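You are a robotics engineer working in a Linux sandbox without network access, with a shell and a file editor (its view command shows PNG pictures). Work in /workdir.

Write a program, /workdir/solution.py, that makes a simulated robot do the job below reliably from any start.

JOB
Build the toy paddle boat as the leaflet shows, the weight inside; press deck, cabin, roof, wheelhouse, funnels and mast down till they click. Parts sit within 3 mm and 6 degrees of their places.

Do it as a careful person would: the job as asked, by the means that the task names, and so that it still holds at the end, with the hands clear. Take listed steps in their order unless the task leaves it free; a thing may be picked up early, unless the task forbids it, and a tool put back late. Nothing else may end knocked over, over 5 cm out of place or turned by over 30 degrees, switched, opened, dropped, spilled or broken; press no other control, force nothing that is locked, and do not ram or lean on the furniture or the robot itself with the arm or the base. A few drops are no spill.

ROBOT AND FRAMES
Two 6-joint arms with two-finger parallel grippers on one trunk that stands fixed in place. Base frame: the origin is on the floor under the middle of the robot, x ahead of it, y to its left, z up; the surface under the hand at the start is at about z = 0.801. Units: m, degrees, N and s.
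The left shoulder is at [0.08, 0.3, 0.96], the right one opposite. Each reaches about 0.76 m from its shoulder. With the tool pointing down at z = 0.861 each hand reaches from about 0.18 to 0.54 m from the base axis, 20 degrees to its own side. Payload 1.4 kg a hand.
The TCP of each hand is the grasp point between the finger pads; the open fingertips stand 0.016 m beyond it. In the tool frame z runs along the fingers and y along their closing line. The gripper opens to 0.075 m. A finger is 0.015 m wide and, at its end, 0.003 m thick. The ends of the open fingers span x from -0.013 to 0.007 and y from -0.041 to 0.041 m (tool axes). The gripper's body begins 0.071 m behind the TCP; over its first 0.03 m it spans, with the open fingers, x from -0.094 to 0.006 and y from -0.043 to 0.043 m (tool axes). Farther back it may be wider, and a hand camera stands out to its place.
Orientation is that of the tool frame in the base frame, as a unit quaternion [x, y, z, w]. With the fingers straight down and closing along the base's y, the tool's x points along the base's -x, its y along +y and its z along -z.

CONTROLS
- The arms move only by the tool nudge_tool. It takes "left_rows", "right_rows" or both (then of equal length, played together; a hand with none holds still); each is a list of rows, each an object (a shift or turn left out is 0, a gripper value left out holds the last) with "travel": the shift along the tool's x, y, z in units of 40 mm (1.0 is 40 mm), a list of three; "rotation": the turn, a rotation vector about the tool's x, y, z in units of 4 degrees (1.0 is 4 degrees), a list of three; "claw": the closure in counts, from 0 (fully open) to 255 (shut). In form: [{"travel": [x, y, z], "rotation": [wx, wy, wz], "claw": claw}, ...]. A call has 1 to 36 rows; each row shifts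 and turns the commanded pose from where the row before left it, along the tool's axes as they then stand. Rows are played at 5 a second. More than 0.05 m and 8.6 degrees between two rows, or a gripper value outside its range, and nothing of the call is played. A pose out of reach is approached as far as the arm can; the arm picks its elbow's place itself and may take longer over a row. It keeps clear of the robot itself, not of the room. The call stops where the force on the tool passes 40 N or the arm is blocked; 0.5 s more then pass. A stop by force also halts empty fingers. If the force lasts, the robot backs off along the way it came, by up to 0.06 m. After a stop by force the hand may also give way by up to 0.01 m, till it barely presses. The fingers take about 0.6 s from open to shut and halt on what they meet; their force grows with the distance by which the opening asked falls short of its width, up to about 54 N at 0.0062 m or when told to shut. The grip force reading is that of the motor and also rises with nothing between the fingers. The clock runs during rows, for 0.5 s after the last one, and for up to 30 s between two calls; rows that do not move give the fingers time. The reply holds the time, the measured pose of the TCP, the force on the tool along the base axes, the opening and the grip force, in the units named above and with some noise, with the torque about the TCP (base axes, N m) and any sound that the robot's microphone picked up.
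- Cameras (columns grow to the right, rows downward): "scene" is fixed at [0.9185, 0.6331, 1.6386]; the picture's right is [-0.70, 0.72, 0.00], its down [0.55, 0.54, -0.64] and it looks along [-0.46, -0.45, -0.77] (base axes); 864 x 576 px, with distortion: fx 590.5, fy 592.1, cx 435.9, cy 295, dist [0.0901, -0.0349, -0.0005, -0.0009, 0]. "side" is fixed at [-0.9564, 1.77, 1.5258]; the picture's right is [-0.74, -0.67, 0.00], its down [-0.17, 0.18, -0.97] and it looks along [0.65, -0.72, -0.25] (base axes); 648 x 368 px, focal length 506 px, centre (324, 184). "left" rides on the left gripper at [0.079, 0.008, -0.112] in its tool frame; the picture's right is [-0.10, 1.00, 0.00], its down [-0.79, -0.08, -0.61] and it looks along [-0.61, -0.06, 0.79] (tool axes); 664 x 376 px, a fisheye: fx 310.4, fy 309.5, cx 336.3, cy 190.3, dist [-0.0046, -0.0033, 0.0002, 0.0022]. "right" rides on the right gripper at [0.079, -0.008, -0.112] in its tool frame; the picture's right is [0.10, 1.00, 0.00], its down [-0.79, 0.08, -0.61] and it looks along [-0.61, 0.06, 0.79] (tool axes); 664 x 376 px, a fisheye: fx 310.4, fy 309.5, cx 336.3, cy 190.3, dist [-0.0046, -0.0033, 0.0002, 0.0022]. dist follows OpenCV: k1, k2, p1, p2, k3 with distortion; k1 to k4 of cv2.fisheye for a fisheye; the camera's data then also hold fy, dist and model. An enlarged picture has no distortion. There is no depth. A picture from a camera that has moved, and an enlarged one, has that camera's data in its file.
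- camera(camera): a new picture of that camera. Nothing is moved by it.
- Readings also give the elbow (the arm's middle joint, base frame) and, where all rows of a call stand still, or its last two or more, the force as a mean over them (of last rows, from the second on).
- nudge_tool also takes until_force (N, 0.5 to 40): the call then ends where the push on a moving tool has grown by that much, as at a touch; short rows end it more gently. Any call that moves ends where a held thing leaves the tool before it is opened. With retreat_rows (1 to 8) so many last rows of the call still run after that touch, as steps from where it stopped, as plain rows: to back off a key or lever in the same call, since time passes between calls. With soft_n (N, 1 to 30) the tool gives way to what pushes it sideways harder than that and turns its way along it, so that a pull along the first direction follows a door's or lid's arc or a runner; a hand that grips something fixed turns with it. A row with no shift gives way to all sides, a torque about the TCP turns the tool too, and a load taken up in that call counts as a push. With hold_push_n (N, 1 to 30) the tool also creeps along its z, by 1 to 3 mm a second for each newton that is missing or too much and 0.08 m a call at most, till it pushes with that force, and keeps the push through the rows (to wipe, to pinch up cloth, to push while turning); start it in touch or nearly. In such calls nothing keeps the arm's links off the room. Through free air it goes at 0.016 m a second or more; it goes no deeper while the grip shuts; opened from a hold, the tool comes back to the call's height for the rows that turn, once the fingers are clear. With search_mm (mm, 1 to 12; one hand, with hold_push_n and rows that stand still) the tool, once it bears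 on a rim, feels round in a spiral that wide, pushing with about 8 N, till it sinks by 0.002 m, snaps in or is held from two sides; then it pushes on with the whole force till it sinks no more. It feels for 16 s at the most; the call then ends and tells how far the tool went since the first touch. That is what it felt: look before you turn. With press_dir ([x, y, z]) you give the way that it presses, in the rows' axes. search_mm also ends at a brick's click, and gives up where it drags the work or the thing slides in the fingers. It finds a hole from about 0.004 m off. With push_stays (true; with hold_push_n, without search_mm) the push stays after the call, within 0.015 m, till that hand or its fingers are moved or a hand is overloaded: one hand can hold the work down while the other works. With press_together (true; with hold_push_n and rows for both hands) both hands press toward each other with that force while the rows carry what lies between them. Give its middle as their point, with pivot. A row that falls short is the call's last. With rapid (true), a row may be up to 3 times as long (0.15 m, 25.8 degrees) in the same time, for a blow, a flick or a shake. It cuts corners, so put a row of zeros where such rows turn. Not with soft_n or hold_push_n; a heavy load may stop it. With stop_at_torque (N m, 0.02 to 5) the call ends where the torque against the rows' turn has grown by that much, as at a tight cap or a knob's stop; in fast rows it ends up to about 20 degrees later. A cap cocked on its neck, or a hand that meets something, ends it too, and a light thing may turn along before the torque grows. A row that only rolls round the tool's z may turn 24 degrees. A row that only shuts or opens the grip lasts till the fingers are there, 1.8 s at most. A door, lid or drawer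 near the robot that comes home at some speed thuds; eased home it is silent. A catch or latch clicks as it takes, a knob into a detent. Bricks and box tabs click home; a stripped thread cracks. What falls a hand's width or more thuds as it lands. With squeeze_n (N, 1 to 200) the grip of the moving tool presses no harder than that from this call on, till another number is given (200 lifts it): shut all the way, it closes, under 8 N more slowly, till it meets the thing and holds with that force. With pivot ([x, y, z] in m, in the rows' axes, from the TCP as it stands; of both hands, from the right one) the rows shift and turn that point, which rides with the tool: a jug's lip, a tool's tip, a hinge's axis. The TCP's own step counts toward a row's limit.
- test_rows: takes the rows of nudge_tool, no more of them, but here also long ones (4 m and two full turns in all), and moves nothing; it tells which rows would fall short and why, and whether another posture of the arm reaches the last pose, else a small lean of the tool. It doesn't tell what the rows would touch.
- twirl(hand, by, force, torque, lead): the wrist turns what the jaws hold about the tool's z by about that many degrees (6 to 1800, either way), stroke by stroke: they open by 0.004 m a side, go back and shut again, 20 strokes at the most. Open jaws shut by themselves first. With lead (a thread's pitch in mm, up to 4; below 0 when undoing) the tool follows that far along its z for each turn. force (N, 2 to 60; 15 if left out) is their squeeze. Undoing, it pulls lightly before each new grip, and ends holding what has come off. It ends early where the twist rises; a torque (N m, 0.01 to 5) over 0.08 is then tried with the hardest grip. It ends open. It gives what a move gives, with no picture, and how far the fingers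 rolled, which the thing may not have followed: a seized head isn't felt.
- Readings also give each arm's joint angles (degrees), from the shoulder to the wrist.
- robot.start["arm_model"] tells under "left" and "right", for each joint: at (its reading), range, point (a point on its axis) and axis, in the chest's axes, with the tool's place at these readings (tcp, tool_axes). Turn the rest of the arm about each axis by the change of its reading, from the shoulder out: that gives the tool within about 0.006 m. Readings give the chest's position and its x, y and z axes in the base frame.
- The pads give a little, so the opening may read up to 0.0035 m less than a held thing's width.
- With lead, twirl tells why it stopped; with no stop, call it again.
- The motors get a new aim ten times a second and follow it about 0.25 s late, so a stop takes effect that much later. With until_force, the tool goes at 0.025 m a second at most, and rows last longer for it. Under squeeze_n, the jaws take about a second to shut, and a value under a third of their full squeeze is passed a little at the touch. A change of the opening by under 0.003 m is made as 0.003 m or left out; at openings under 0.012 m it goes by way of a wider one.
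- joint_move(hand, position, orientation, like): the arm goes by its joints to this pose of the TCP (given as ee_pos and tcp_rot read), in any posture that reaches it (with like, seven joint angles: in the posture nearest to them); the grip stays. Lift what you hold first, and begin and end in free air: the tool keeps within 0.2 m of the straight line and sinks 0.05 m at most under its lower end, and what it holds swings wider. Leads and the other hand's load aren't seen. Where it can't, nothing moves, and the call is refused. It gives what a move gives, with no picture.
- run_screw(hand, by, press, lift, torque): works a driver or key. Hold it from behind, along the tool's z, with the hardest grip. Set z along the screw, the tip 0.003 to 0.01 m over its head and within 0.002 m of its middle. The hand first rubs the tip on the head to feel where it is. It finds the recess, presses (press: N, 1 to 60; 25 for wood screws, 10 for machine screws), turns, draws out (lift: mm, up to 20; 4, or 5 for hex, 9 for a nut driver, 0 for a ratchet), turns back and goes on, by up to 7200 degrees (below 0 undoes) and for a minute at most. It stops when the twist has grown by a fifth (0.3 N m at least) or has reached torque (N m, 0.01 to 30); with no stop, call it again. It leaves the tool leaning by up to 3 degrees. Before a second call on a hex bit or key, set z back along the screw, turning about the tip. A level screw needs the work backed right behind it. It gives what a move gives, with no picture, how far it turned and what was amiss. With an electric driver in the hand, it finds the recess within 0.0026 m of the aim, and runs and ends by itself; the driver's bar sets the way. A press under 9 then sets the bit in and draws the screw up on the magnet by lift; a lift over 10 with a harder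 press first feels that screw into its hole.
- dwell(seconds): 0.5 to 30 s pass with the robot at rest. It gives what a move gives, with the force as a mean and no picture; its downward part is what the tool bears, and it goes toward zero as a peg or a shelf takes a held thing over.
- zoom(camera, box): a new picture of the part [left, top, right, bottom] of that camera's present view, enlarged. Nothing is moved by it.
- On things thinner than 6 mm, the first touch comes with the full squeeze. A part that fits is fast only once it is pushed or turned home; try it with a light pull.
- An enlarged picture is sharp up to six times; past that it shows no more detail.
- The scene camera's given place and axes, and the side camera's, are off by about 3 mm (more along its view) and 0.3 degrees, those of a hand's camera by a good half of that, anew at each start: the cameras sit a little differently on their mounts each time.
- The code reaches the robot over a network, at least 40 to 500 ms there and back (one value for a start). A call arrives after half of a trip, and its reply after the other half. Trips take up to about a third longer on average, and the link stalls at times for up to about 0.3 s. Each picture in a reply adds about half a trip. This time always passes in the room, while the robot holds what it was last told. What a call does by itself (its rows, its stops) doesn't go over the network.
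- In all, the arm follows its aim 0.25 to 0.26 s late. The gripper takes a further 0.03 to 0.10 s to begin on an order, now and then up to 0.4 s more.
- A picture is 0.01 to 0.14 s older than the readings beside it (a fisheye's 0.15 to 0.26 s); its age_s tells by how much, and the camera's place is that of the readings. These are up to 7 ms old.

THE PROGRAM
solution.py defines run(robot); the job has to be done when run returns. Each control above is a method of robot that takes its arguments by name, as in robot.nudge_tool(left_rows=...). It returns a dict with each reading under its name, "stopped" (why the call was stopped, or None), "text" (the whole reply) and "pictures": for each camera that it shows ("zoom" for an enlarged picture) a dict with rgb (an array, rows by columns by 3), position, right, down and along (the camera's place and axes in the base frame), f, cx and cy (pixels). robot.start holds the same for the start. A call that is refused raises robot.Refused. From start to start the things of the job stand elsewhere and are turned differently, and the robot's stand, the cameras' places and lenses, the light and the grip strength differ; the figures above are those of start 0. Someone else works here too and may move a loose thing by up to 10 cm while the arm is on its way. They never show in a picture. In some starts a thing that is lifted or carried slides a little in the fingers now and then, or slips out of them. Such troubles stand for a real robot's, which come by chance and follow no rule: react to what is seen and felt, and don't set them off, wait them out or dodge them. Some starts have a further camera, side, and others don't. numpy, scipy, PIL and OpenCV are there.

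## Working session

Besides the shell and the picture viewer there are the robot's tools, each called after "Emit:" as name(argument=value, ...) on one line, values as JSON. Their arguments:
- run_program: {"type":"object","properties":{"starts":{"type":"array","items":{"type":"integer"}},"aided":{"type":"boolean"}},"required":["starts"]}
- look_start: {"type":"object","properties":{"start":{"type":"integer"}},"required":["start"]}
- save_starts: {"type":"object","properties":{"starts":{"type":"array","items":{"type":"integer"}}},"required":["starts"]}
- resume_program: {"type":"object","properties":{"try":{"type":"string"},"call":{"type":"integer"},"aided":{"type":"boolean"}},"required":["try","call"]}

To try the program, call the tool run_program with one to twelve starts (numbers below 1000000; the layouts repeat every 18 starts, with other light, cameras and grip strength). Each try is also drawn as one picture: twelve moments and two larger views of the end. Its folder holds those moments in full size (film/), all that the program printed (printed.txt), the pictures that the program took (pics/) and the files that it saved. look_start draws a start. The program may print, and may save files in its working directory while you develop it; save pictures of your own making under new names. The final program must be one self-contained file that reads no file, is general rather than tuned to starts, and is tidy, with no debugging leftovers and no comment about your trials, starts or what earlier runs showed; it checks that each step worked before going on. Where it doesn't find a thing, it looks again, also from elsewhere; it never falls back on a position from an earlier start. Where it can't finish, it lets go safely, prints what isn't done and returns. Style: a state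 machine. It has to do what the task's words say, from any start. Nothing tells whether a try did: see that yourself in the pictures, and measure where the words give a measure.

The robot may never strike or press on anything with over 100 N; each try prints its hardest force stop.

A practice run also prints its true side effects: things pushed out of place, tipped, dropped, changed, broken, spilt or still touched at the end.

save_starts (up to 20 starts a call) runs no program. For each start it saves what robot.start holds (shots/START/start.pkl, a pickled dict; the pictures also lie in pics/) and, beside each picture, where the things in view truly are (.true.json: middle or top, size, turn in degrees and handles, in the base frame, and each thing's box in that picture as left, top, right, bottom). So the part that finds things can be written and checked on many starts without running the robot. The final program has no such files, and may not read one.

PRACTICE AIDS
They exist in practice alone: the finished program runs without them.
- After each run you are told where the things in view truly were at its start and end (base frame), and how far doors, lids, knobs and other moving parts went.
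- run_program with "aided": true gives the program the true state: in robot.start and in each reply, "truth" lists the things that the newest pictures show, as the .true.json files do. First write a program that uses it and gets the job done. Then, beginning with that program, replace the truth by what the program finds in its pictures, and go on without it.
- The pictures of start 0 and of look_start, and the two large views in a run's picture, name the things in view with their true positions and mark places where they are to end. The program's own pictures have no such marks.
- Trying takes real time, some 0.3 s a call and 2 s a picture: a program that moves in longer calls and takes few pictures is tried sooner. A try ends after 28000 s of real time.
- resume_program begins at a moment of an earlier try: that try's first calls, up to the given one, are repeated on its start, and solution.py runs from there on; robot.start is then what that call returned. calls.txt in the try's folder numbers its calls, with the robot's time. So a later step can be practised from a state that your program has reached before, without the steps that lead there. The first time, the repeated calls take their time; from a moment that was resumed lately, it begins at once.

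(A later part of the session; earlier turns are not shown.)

View /workdir/v/a.png

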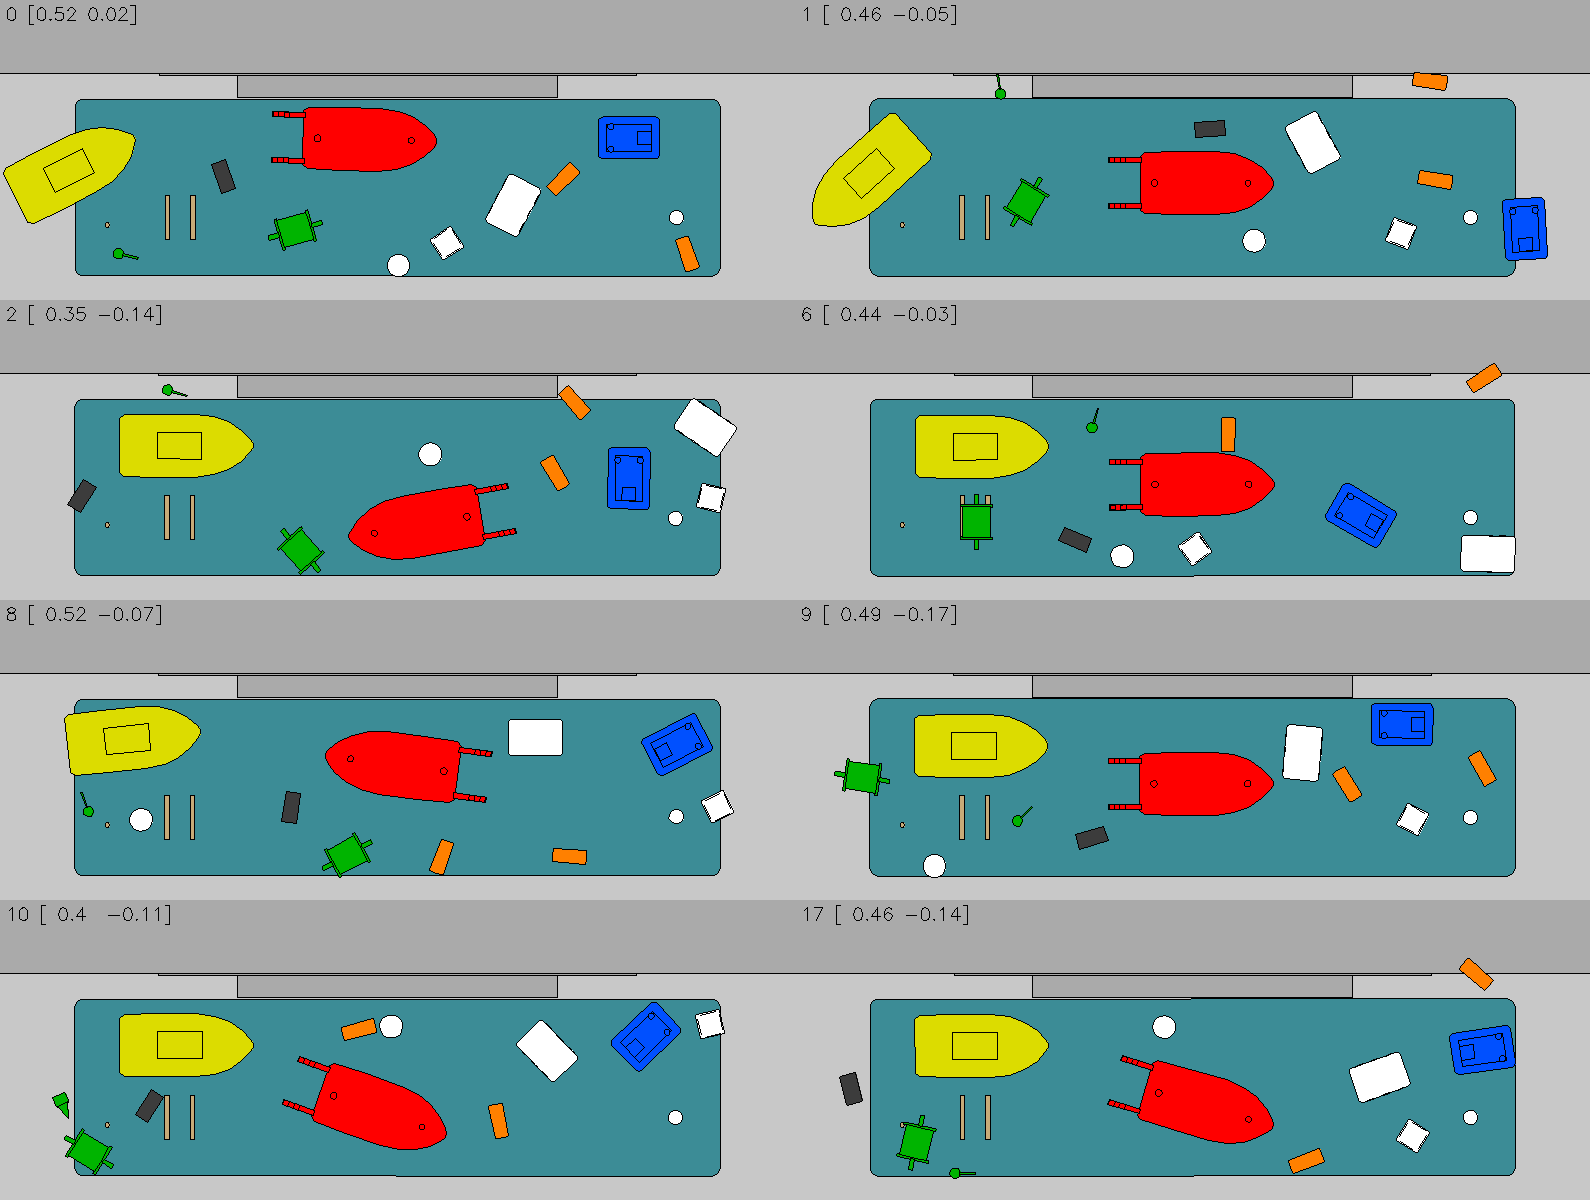

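```bash
cd /workdir && wc -l src/*.py && cat src/a_geometry.py src/b_kinematics.py
```

```text
  101 src/a_geometry.py
   76 src/b_kinematics.py
  190 src/c_mesh.py
  170 src/d_shapes.py
   68 src/e_colour.py
  142 src/f_view.py
  139 src/g_fit.py
  104 src/h_kit.py
  155 src/i_find.py
  103 src/j_arm.py
   81 src/k_world.py
  252 src/l_plan.py
 1581 total
import itertools
import math
from dataclasses import dataclass
from enum import Enum, auto
from functools import cache, cached_property

import cv2
import numpy as np
from scipy.spatial import ConvexHull, Delaunay
from scipy.spatial.transform import Rotation

cv2.setNumThreads(1)

# ----------------------------------------------------------------------------
# Poses: 4 x 4 matrices, lengths in metres
# ----------------------------------------------------------------------------

MM = 0.001
DEG = math.pi / 180
X, Y, Z = np.eye(3)


def unit(v):
    v = np.asarray(v, float)
    return v / np.maximum(np.linalg.norm(v, axis=-1, keepdims=True), 1e-12)


def length(v):
    return float(np.linalg.norm(v))


def turn(vector):
    if np.ndim(vector) > 1:
        return Rotation.from_rotvec(vector).as_matrix()
    return cv2.Rodrigues(np.asarray(vector, float).reshape(3, 1))[0]


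def turn_vector(rotation):
    return Rotation.from_matrix(rotation).as_rotvec()


def turn_between(a, b):
    """The smallest rotation that takes direction a to direction b."""
    axis = np.cross(a, b)
    if length(axis) < 1e-9:
        axis = 1e-9 * unit(np.cross(a, X if abs(a[0]) < 0.9 else Y))
    return turn(unit(axis) * math.atan2(length(axis), np.dot(a, b)))


def angle_between(a, b):
    return math.atan2(length(np.cross(a, b)), np.dot(a, b))


def wrap(angle):
    return (angle + math.pi) % (2 * math.pi) - math.pi


def pose(rotation=None, position=(0, 0, 0)):
    result = np.zeros(np.broadcast_shapes(np.shape(rotation)[:-2], np.shape(position)[:-1]) + (4, 4))
    result[..., :3, :3] = np.eye(3) if rotation is None else rotation
    result[..., :3, 3] = position
    result[..., 3, 3] = 1
    return result


def inverse(t):
    back = t[..., :3, :3].swapaxes(-1, -2)
    return pose(back, -(back @ t[..., :3, 3:])[..., 0])


def shifted(t, offset):
    return pose(t[..., :3, :3], t[..., :3, 3] + offset)


def apply(t, points):
    """Points moved by one pose, or a list of points moved by each of many poses."""
    origin = t[:3, 3] if t.ndim == 2 else t[..., None, :3, 3]
    return np.asarray(points) @ t[..., :3, :3].swapaxes(-1, -2) + origin


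def nudged(t, step):
    """The pose shifted by step[:3] and turned about its own origin by step[3:]."""
    return pose(turn(step[..., 3:]) @ t[..., :3, :3], t[..., :3, 3] + step[..., :3])


def difference(a, b):
    """The step for which nudged(b, step) is a."""
    return np.r_[a[:3, 3] - b[:3, 3], turn_vector(a[:3, :3] @ b[:3, :3].T)]


def heading(t):
    return math.atan2(t[1, 0], t[0, 0])


def skew(v):
    return np.array([[0, -v[2], v[1]], [v[2], 0, -v[0]], [-v[1], v[0], 0.0]])


def spread(shift, tilt):
    """A step, or the standard deviations of a pose, from millimetres and degrees (one number, or one an axis)."""
    return np.r_[np.ones(3) * shift * MM, np.ones(3) * tilt * DEG]
from a_geometry import *  # build: drop


# ----------------------------------------------------------------------------
# Arm kinematics. Joints: yaw, shoulder, elbow, wrist pitch, wrist yaw, roll
# ----------------------------------------------------------------------------

SIDE = {"left": 1, "right": -1}
SHOULDER_OUT, UPPER_ARM, WRIST_LINK = 0.02, 0.264, 0.0739
FOREARM, FOREARM_BEND = math.hypot(0.245, 0.06), math.atan2(0.06, 0.245)
WRIST_TO_TCP = np.array([0.044, 0.0, 0.1664])
FINGERS_DOWN = np.diag([-1.0, 1.0, -1.0])
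JOINT_LOW = np.radians([-120, -88, 28, -88, -88, -118])
JOINT_HIGH = np.radians([120, 118, 164, 88, 88, 118])


def arm_base(hand):
    return np.array([0.06, 0.3 * SIDE[hand], 0.96])


def axis_turns(axis, angles):
    """Rotation matrices about one of the base axes (0, 1 or 2)."""
    i, j = (axis + 1) % 3, (axis + 2) % 3
    result = np.zeros(np.shape(angles) + (3, 3))
    result[..., axis, axis] = 1
    result[..., i, i] = result[..., j, j] = np.cos(angles)
    result[..., j, i] = np.sin(angles)
    result[..., i, j] = -result[..., j, i]
    return result


def forward(hand, q):
    """Tool poses, and each joint's point and axis, for joint angles of shape (..., 6)."""
    q = np.asarray(q, float)
    yaw = axis_turns(2, q[..., 0])
    out, across = yaw[..., 0], yaw[..., 1]

    def link(angle):
        return out * np.sin(angle)[..., None] + Z * np.cos(angle)[..., None]

    pitch = q[..., 1:4].sum(-1)
    shoulder = arm_base(hand) + SHOULDER_OUT * out
    elbow = shoulder + UPPER_ARM * link(q[..., 1])
    wrist = elbow + FOREARM * link(q[..., 1] + q[..., 2] - FOREARM_BEND)
    centre = wrist + WRIST_LINK * link(pitch)
    pitched = yaw @ axis_turns(1, pitch - math.pi)
    rotation = pitched @ axis_turns(0, q[..., 4]) @ axis_turns(2, q[..., 5]) @ FINGERS_DOWN
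    tool = pose(rotation, centre + rotation @ WRIST_TO_TCP)
    points = [shoulder - SHOULDER_OUT * out, shoulder, elbow, wrist, centre, centre]
    axes = [yaw[..., 2], across, across, across, pitched[..., 0], -rotation[..., 2]]
    return tool, np.stack(points, -2), np.stack(axes, -2)


def solve_joints(hand, tool, errors=0):
    """Joint angles for tool poses, and their room to the nearest limit (below 0: out of reach)."""
    rotation = tool[..., :3, :3]
    centre = tool[..., :3, 3] - rotation @ WRIST_TO_TCP - arm_base(hand)
    yaw = np.arctan2(centre[..., 1], centre[..., 0])
    m = axis_turns(2, -yaw) @ rotation @ FINGERS_DOWN
    lean = np.arctan2(m[..., 0, 2], m[..., 2, 2])
    wrist_yaw = -np.arcsin(np.clip(m[..., 1, 2], -1, 1))
    roll = np.arctan2(m[..., 1, 0], m[..., 1, 1])
    out = np.hypot(centre[..., 0], centre[..., 1]) - SHOULDER_OUT + WRIST_LINK * np.sin(lean)
    up = centre[..., 2] + WRIST_LINK * np.cos(lean)
    cosine = (out**2 + up**2 - UPPER_ARM**2 - FOREARM**2) / (2 * UPPER_ARM * FOREARM)
    bend = np.arccos(np.clip(cosine, -1, 1))
    shoulder = np.arctan2(out, up) - np.arctan2(FOREARM * np.sin(bend), UPPER_ARM + FOREARM * np.cos(bend))
    elbow = bend + FOREARM_BEND
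    q = np.stack([yaw, shoulder, elbow, lean + math.pi - shoulder - elbow, wrist_yaw, roll], -1) - errors
    return q, np.minimum(q - JOINT_LOW, JOINT_HIGH - q).min(-1)


def jacobian(hand, q):
    """The tool's shift and turn (base axes) for a small turn of each joint."""
    tool, points, axes = forward(hand, q)
    return np.vstack([np.cross(axes, tool[:3, 3] - points).T, axes.T])
```

```bash
cd /workdir && cat src/c_mesh.py src/d_shapes.py
```

```text
from b_kinematics import *  # build: drop


# ----------------------------------------------------------------------------
# Meshes. A solid is a list of (triangle, paint), in millimetres
# ----------------------------------------------------------------------------

RED, ORANGE, YELLOW, GREEN, BLUE, WHITE, NAVY, STEEL, MAT, BLACK, BEIGE, OTHER = range(12)
FAR = 0.025


def directions(count):
    """Unit vectors spread evenly over the sphere."""
    k = np.arange(count) + 0.5
    height, angle = 1 - 2 * k / count, k * math.pi * (3 - math.sqrt(5))
    return np.c_[np.sqrt(1 - height**2) * np.cos(angle), np.sqrt(1 - height**2) * np.sin(angle), height]


DIRECTIONS = directions(120)


def circle(radius, at=(0, 0), sides=20):
    angles = (np.arange(sides) + 0.5) * 2 * math.pi / sides
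    return np.c_[np.cos(angles), np.sin(angles)] * radius + at


def rectangle(half_x, half_y, corner=0, at=(0, 0)):
    signs = np.array([(1, 1), (-1, 1), (-1, -1), (1, -1)])
    if not corner:
        return signs * (half_x, half_y) + at
    angles = (np.arange(4)[:, None] + np.linspace(0, 1, 5)) * math.pi / 2
    arcs = corner * np.stack([np.cos(angles), np.sin(angles)], -1)
    return (arcs + (signs * (half_x - corner, half_y - corner))[:, None]).reshape(-1, 2) + at


def level(outline, z):
    return np.c_[outline, np.full(len(outline), z)]


def walls(rings, paint):
    """The faces between rings that run anticlockwise; paint is one for all, or one a band."""
    paints = paint if isinstance(paint, list) else [paint] * len(rings)
    faces = []
    for low, high, band in zip(rings, rings[1:], paints):
        for i in range(len(low)):
            faces += [((low[i - 1], low[i], high[i]), band), ((low[i - 1], high[i], high[i - 1]), band)]
    return faces


def lid(ring, paint, holes=()):
    """A flat convex face that runs anticlockwise seen from outside; a level one may have holes."""
    if not holes:
        return [((ring[0], ring[i], ring[i + 1]), paint) for i in range(1, len(ring) - 1)]
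    points = np.vstack([ring, *holes])
    owner = np.concatenate([np.full(len(r), k) for k, r in enumerate([ring, *holes])])
    way = 1 if np.cross(ring[1] - ring[0], ring[2] - ring[1])[2] > 0 else -1
    triangles = [t for t in Delaunay(points[:, :2]).simplices if not 0 < owner[t].min() == owner[t].max()]
    return [(points[t[::way]], paint) for t in triangles]


def loft(rings, paint):
    bottom, top = (paint[0], paint[-1]) if isinstance(paint, list) else (paint, paint)
    return walls(rings, paint) + lid(rings[0][::-1], bottom) + lid(rings[-1], top)


def prism(outline, low, high, paint):
    return loft([level(outline, low), level(outline, high)], paint)


def rounds(profile, at=(0, 0), sides=20):
    return [level(circle(radius, at, sides), z) for radius, z in profile]


def moved(solid, about=(0, 0, 0), by=(0, 0, 0)):
    """The solid turned by a rotation vector in degrees, then shifted."""
    t = pose(turn(np.radians(about)), by)
    return [(apply(t, triangle), paint) for triangle, paint in solid]


def sideways(outline, low, high, paint):
    """A prism with its outline in the x-z plane, from y = low to y = high."""
    return moved(prism(np.array(outline, float), -high, -low, paint), (90, 0, 0))


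class Shape:
    """A painted mesh with points along its edges and over its faces. A filler is a rough solid without edges."""

    def __init__(self, *solids, fillers=(), spacing=1.5):
        vertices, triangles, paints, self.pieces = [], [], [], []
        for solid in (*solids, *fillers):
            numbers, first = {}, len(vertices)
            for triangle, paint in solid:
                keys = [tuple(corner) for corner in np.round(triangle, 4).tolist()]
                if len(set(keys)) < 3:
                    continue
                for key, corner in zip(keys, triangle):
                    if key not in numbers:
                        numbers[key] = len(vertices)
                        vertices.append(corner)
                triangles.append([numbers[key] for key in keys])
                paints.append(paint)
            self.pieces.append(np.array(vertices[first:]) * MM)
        self.vertices = np.array(vertices, float) * MM
        self.triangles, self.paints = np.array(triangles), np.array(paints)
        a, b, c = self.vertices[self.triangles.T]
        crossed = np.cross(b - a, c - a)
        self.normals, self.areas = unit(crossed), np.linalg.norm(crossed, axis=1) / 2
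        self.offsets = (self.normals * a).sum(1)
        self.centre = (self.vertices.min(0) + self.vertices.max(0)) / 2
        self.radius = np.linalg.norm(self.vertices - self.centre, axis=1).max()
        self.corners = self.vertices[ConvexHull(self.vertices).vertices]
        self._sample_edges(spacing * MM, sum(map(len, self.pieces[:len(solids)])))

    def _sample_edges(self, spacing, first_filler):
        beside = {}
        for face, (i, j, k) in enumerate(self.triangles.tolist()):
            for edge in ((i, j), (j, k), (k, i)):
                beside.setdefault((min(edge), max(edge)), []).append(face)
        ends = np.array(list(beside))
        faces = np.array([(f[0], f[-1]) for f in beside.values()])
        flatness = (self.normals[faces[:, 0]] * self.normals[faces[:, 1]]).sum(1)
        sharp = (flatness < 0.85) | (faces[:, 0] == faces[:, 1]) | (np.ptp(self.paints[faces], axis=1) > 0)
        runs = self.vertices[ends[:, 1]] - self.vertices[ends[:, 0]]
        lengths = np.linalg.norm(runs, axis=1)
        counts = np.ceil(lengths / spacing).astype(int) * (sharp | (flatness < 0.9999)) * (ends[:, 0] < first_filler)
        edge = np.repeat(np.arange(len(ends)), counts)
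        along = np.concatenate([(np.arange(n) + 0.5) / n for n in counts])
        self.edge_points = self.vertices[ends[edge, 0]] + runs[edge] * along[:, None]
        self.edge_runs = runs[edge] / counts[edge, None]
        self.edge_faces, self.edge_sharp = faces[edge], sharp[edge]
        self.edge_ends, self.edge_along = ends[edge], along  # build: drop

    def scatter(self, count):
        """Points spread evenly over the faces, and the face of each."""
        k = np.arange(count) + 0.5
        face = np.searchsorted(np.cumsum(self.areas), k / count * self.areas.sum())
        u, v = np.sqrt(k * 0.7548777 % 1), k * 0.5698403 % 1
        shares = np.c_[1 - u, u * (1 - v), u * v]
        return (self.vertices[self.triangles[face]] * shares[..., None]).sum(1), face

    @cached_property
    def skin(self):
        """Points over the faces and along the sharp edges, dense enough to keep a finger off."""
        return np.vstack([self.scatter(int(self.areas.sum() / (6 * MM) ** 2))[0], self.edge_points[self.edge_sharp][::2]])

    @cached_property
    def patches(self):
        """Points of equal area with their paints, and how much of each shows from each of DIRECTIONS."""
        points, faces = self.scatter(300)
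        shown = np.maximum(DIRECTIONS @ self.normals[faces].T, 0)
        for eye, row in zip(self.centre + 8 * self.radius * DIRECTIONS, shown):
            row[row > 0] *= self.cast(eye, points[row > 0] - eye)[0] > 0.9998
        return points, self.paints[faces], shown * self.areas.sum() / len(points)

    @cached_property
    def planes(self):
        """The planes round each piece's convex hull, one piece after the other, and where each piece begins."""
        planes = [np.unique(ConvexHull(piece).equations.round(5), axis=0) for piece in self.pieces]
        return np.vstack(planes).astype(np.float32), np.cumsum([0] + [len(p) for p in planes[:-1]])

    def gap(self, points):
        """Roughly how far the nearest of the points is from the shape; below zero inside it."""
        low, high = self.corners.min(0) - FAR, self.corners.max(0) + FAR
        points = points[((points > low) & (points < high)).all(1)].astype(np.float32)
        planes, starts = self.planes
        heights = planes[:, :3] @ points.T + planes[:, 3:]
        return float(min(piece.max(0).min(initial=FAR) for piece in np.split(heights, starts[1:])))

    def cast(self, origin, rays):
        """For each ray from the origin: how many of its lengths away it meets the mesh, and on which face."""
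        depth, face = np.full(len(rays), np.inf), np.zeros(len(rays), int)
        towards = self.centre - origin
        near = np.arange(len(rays))
        if length(towards) > self.radius:
            near = np.flatnonzero(unit(rays) @ towards > math.sqrt(towards @ towards - self.radius**2))
        if not len(near):
            return depth, face
        corners = self.vertices[self.triangles] - origin
        volume = (corners[:, 0] * self.normals).sum(1) * 2 * self.areas
        front = np.flatnonzero(volume < -1e-14)
        corners = corners[front]
        dual = np.cross(corners[:, [1, 2, 0]], corners[:, [2, 0, 1]]) / volume[front, None, None]
        aimed = np.ascontiguousarray(rays[near].T, np.float32)
        sides = dual.astype(np.float32)
        hit, ray = np.nonzero((sides[:, 0] @ aimed >= 0) & (sides[:, 1] @ aimed >= 0) & (sides[:, 2] @ aimed >= 0))
        ray = near[ray]
        reach = 1 / np.maximum((dual.sum(1)[hit] * rays[ray]).sum(1), 1e-9)
        far_first = np.argsort(-reach)
        depth[ray[far_first]], face[ray[far_first]] = reach[far_first], front[hit[far_first]]
        return depth, face
from c_mesh import *  # build: drop


# ----------------------------------------------------------------------------
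# The kit. A part stands on z = 0 with x towards the bow, as it does on the boat
# ----------------------------------------------------------------------------

HALF_OUTLINE = np.array([(97.9, 2.8), (94.4, 8.2), (82.6, 20.4), (65.3, 31.8), (45.3, 38.9),
                         (20.4, 42), (-30.1, 42), (-74.2, 41.0), (-80.1, 36.0)])
BOAT_OUTLINE = np.vstack([HALF_OUTLINE, HALF_OUTLINE[::-1] * (1, -1)])
HULL_TOP, POCKET_FLOOR, FORK_FLOOR, DECK_TOP, CABIN_TOP = 36.2, 20.3, 35.0, 4.5, 34
ROOF_UNDER, ROOF_TOP, MAST_SHOULDER = 9.6, 14.5, 61.8
STERN_PEG, BOW_PEG, FORK_X = -61.1, 63.8, -110.1
FUNNEL_X, FUNNEL_Y, WHEELHOUSE_X = -24.2, 15.0, 20.6
BOARD_HALF, BOARD_THICKNESS, LEAFLET_HALF = np.array([118, 430]), 8, 213


def peg(at, radius, low, high, chamfer, paint):
    return loft(rounds([(radius, low), (radius, high - chamfer), (radius - chamfer, high)], at, 16), paint)


def hull_shape():
    pocket = rectangle(20.5, 10.6)
    sections = [(0, 86.0, 70.1, -0.0), (6, 92.3, 83.8, 0.3), (14, 96.7, 93.1, 0.1), (24, 99.2, 98.2, -0.0)]
    rings = [level(BOAT_OUTLINE * (long, wide) / 100 + (aft, 0), z) for z, long, wide, aft in sections]
    rings.append(level(BOAT_OUTLINE, HULL_TOP))
    body = (walls(rings, RED) + walls([level(pocket, HULL_TOP), level(pocket, POCKET_FLOOR)], RED)
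            + lid(rings[0][::-1], RED) + lid(level(pocket, POCKET_FLOOR), RED)
            + lid(rings[-1], RED, [level(pocket, HULL_TOP)]))
    solids = [body, peg((STERN_PEG, 0), 4.5, HULL_TOP, 55, 1.4, RED), peg((BOW_PEG, 0), 3.9, HULL_TOP, 55, 1.4, RED)]
    prong = np.array([(3.5, FORK_FLOOR), (3.6, 43.7), (1.6, 47.0)])
    prong = np.vstack([prong, prong[::-1] * (-1, 1)])
    for y in np.array([-1, 1]) * 30.5:
        solids.append(prism(rectangle(21.9, 3.4, at=(-100, y)), 24.3, FORK_FLOOR, RED))
        for x in FORK_X + np.array([-1, 1]) * 7.3:
            solids.append(sideways(prong + (x, 0), *(y + np.array([-1, 1]) * 3.3), RED))
    return Shape(*solids, spacing=2)


def weight_shape():
    inner, outer, chamfer = rectangle(19.0, 9.0), rectangle(20, 10), 1.5
    return Shape(loft([level(inner, 0), level(outer, chamfer), level(outer, 22 - chamfer), level(inner, 22)], STEEL))


def deck_shape():
    holes = [circle(5.3, (STERN_PEG, 0), 16), circle(4.8, (BOW_PEG, 0), 16)]
    plate = walls([level(BOAT_OUTLINE, 0), level(BOAT_OUTLINE, DECK_TOP)], YELLOW)
    for hole in holes:
        plate += walls([level(hole, DECK_TOP), level(hole, 0)], YELLOW)
    plate += lid(level(BOAT_OUTLINE, DECK_TOP), YELLOW, [level(hole, DECK_TOP) for hole in holes])
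    plate += lid(level(BOAT_OUTLINE, 0)[::-1], YELLOW, [level(hole, 0) for hole in holes])
    boss = rectangle(29.7, 17.9)
    return Shape(plate, loft([level(boss, DECK_TOP), level(boss, 16.5), level(rectangle(28.8, 16.9), 19)], YELLOW),
                 spacing=2)


def ring_shape():
    upper = [(15.3, 7.0), (12.2, 10), (7.8, 10), (5.2, 7.5)]
    profile = [(radius, 10 - z) for radius, z in upper[::-1]] + upper
    faces = walls(rounds(profile + profile[:1], sides=20), WHITE)
    stripe = [(i // 2 % 20 + 1) % 5 < 2 and 1 <= i // 40 <= 5 for i in range(len(faces))]
    return Shape([(triangle, RED if red else WHITE) for (triangle, _), red in zip(faces, stripe)])


def wheel_shape():
    """The wheel lies about its own origin, with the axle along z."""
    inside, outside = 20.1, 23.0
    half = [prism(circle(21.8, sides=32), inside, outside, GREEN), peg((0, 0), 3.0, outside, 36.9, 0.4, GREEN)]
    paddles = prism(circle(19, sides=16), -inside, inside, GREEN)
    return Shape(*half, *[moved(solid, (180, 0, 0)) for solid in half], fillers=[paddles])


def cabin_shape():
    outer, inner = rectangle(36, 24, 4.8), np.repeat(rectangle(30.8, 18.8), 5, axis=0)
    rings = [level(inner, 0), level(outer, 0), level(outer, 7.0), level(outer, CABIN_TOP),
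             level(inner, CABIN_TOP), level(inner, 0)]
    solids = [walls(rings, [WHITE, BLUE, WHITE, WHITE, WHITE])]
    for x, about in itertools.product(np.array([-1, 0, 1]) * 21.0, (0, 180)):
        for radius, out, paint in ((6.3, 2410, YELLOW), (4.6, 2420, NAVY)):
            porthole = lid(level(circle(radius, (x, 22.9), 12), out / 100), paint)
            solids.append(moved(moved(porthole, (90, 0, 0)), (0, 0, about)))
    return Shape(*solids, spacing=2)


def roof_shape():
    boss, cap = [rectangle(half, half, at=(WHEELHOUSE_X, 0)) for half in (8.9, 8.0)]
    return Shape(prism(rectangle(41, 28, 6.4), ROOF_UNDER, ROOF_TOP, BLUE),
                 prism(rectangle(30, 18), 0, ROOF_UNDER, BLUE),
                 loft([level(boss, ROOF_TOP), level(boss, 25.4), level(cap, 27.3)], BLUE),
                 *[peg((FUNNEL_X, y), 4.0, ROOF_TOP, 29.5, 1.2, BLUE) for y in (-FUNNEL_Y, FUNNEL_Y)])


def wheelhouse_shape():
    sill, eaves = 14.5, 26.8

    def square(half, corner, z):
        return level(rectangle(half, half, corner), z)

    solids = [loft([square(14.7, 1.7, z) for z in (0, sill)], WHITE),
              loft([square(14.7, 1.1, z) for z in (sill, eaves)], WHITE),
              loft([square(15.6, 1, eaves), square(16.3, 2, 27.4), square(16.5, 2, 29.5), square(16.2, 1, 30)], RED)]
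    window = moved(lid(level(rectangle(10.1, 4.6, at=(0, 19.4)), 15), NAVY), (90, 0, 0))
    return Shape(*solids, *[moved(window, (0, 0, about)) for about in (0, 90, 180, 270)])


def funnel_shape():
    radius, band, cap = 9.1, 36.0, 9.9
    profile = [(4.5, 15), (4.4, 2), (5.7, 0), (radius, 0), (radius, band), (9.2, band), (cap, 43.0), (9.0, 44)]
    return Shape(loft(rounds(profile), [ORANGE] * 4 + [NAVY] * 3))


def mast_shape():
    foot, shaft, pin = 9.6, 6.1, 3.1
    profile = [(foot, 0), (foot, 16.7), (7.6, 18.7), (shaft, 18.7), (shaft, 61.2), (5.6, MAST_SHOULDER),
               (pin, MAST_SHOULDER), (pin, 79.6), (2.0, 81)]
    return Shape(loft(rounds(profile, sides=16), WHITE))


def flag_shape():
    outer, mouth, bore = 6.9, 4.7, 3.5
    profile = [(mouth, 0), (outer, 0), (outer, 17), (mouth, 17), (bore, 15.9), (bore, 1), (mouth, 0)]
    pennant = sideways([(6, 1.3), (26.8, 8.7), (6, 16.0)], *(np.array([-1, 1]) * 1.0), GREEN)
    return Shape(walls(rounds(profile, sides=16), GREEN), pennant, spacing=1)


# ----------------------------------------------------------------------------
# The work place, in the axes of the board's top: x to the back, y to the left
# ----------------------------------------------------------------------------

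def block(x, y, z, paint):
    """A box between the limits given for each axis."""
    return prism(np.array([(x[1], y[1]), (x[0], y[1]), (x[0], y[0]), (x[1], y[0])]), *z, paint)


def board_shape():
    outline = rectangle(*BOARD_HALF, 11.2)
    rim = walls([level(outline, -BOARD_THICKNESS), level(outline, 0)], OTHER)
    return Shape(lid(level(outline, 0), MAT), fillers=[rim], spacing=5)


def fittings_shape():
    """The two rails and the pin that are fixed to the board."""
    rails = [block((-69, -11), (y - 3, y + 3), (0, 7), BEIGE) for y in (273, 307)]
    return Shape(*rails, prism(circle(3, (-50, 387), 8), 0, 13, BEIGE))


def backdrop_shape():
    """The room kept free for the leaflet on its stand and for whatever stands behind the board."""
    leaflet = sideways([(120, -8), (500, -8), (500, 270), (310, 270), (120, 6)], -LEAFLET_HALF, LEAFLET_HALF, OTHER)
    return Shape(leaflet, block((149, 500), (-318, 318), (-8, 90), OTHER), block((152, 500), (-800, 800), (-8, 35), OTHER),
                 block((280, 500), (-800, 800), (-8, 200), OTHER), spacing=100)


# ----------------------------------------------------------------------------
# The hand, in tool axes
# ----------------------------------------------------------------------------

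def finger_shape(way):
    """The finger on the side of +y (way 1) or -y (way -1), with its pad at y = 0."""
    sections = [(-66, -88, 6.5, 3.6, 31.0), (-58, -88, 6.5, 3.4, 30.0), (-40, -56.2, 5.7, 3.0, 18.9),
                (-12.4, -29.9, 5.6, 0.8, 7.6), (13.3, -7.8, 6.2, 0.0, 2.5), (14.9, -4.5, 3.9, 0.1, 2.0)]
    rings = [level(np.array([(front, out), (back, out), (back, pad), (front, pad)])[::way] * (1, way), z)
             for z, back, front, pad, out in sections]
    return Shape(loft(rings[2:4], BLACK), loft(rings[3:], BLACK), fillers=[loft(rings[:3], BLACK)], spacing=1)


def palm_shape():
    camera = moved(block((-11, 11), (-20, 20), (-11, 11), BLACK), (0, -38, 0), (79, 0, -112))
    return Shape(block((-94, 7), (-54, 54), (-104, -64), BLACK), prism(circle(33, (-44, 0), 10), -205, -104, BLACK),
                 block((-20, 70), (-13, 13), (-120, -108), BLACK), camera, spacing=6)
```

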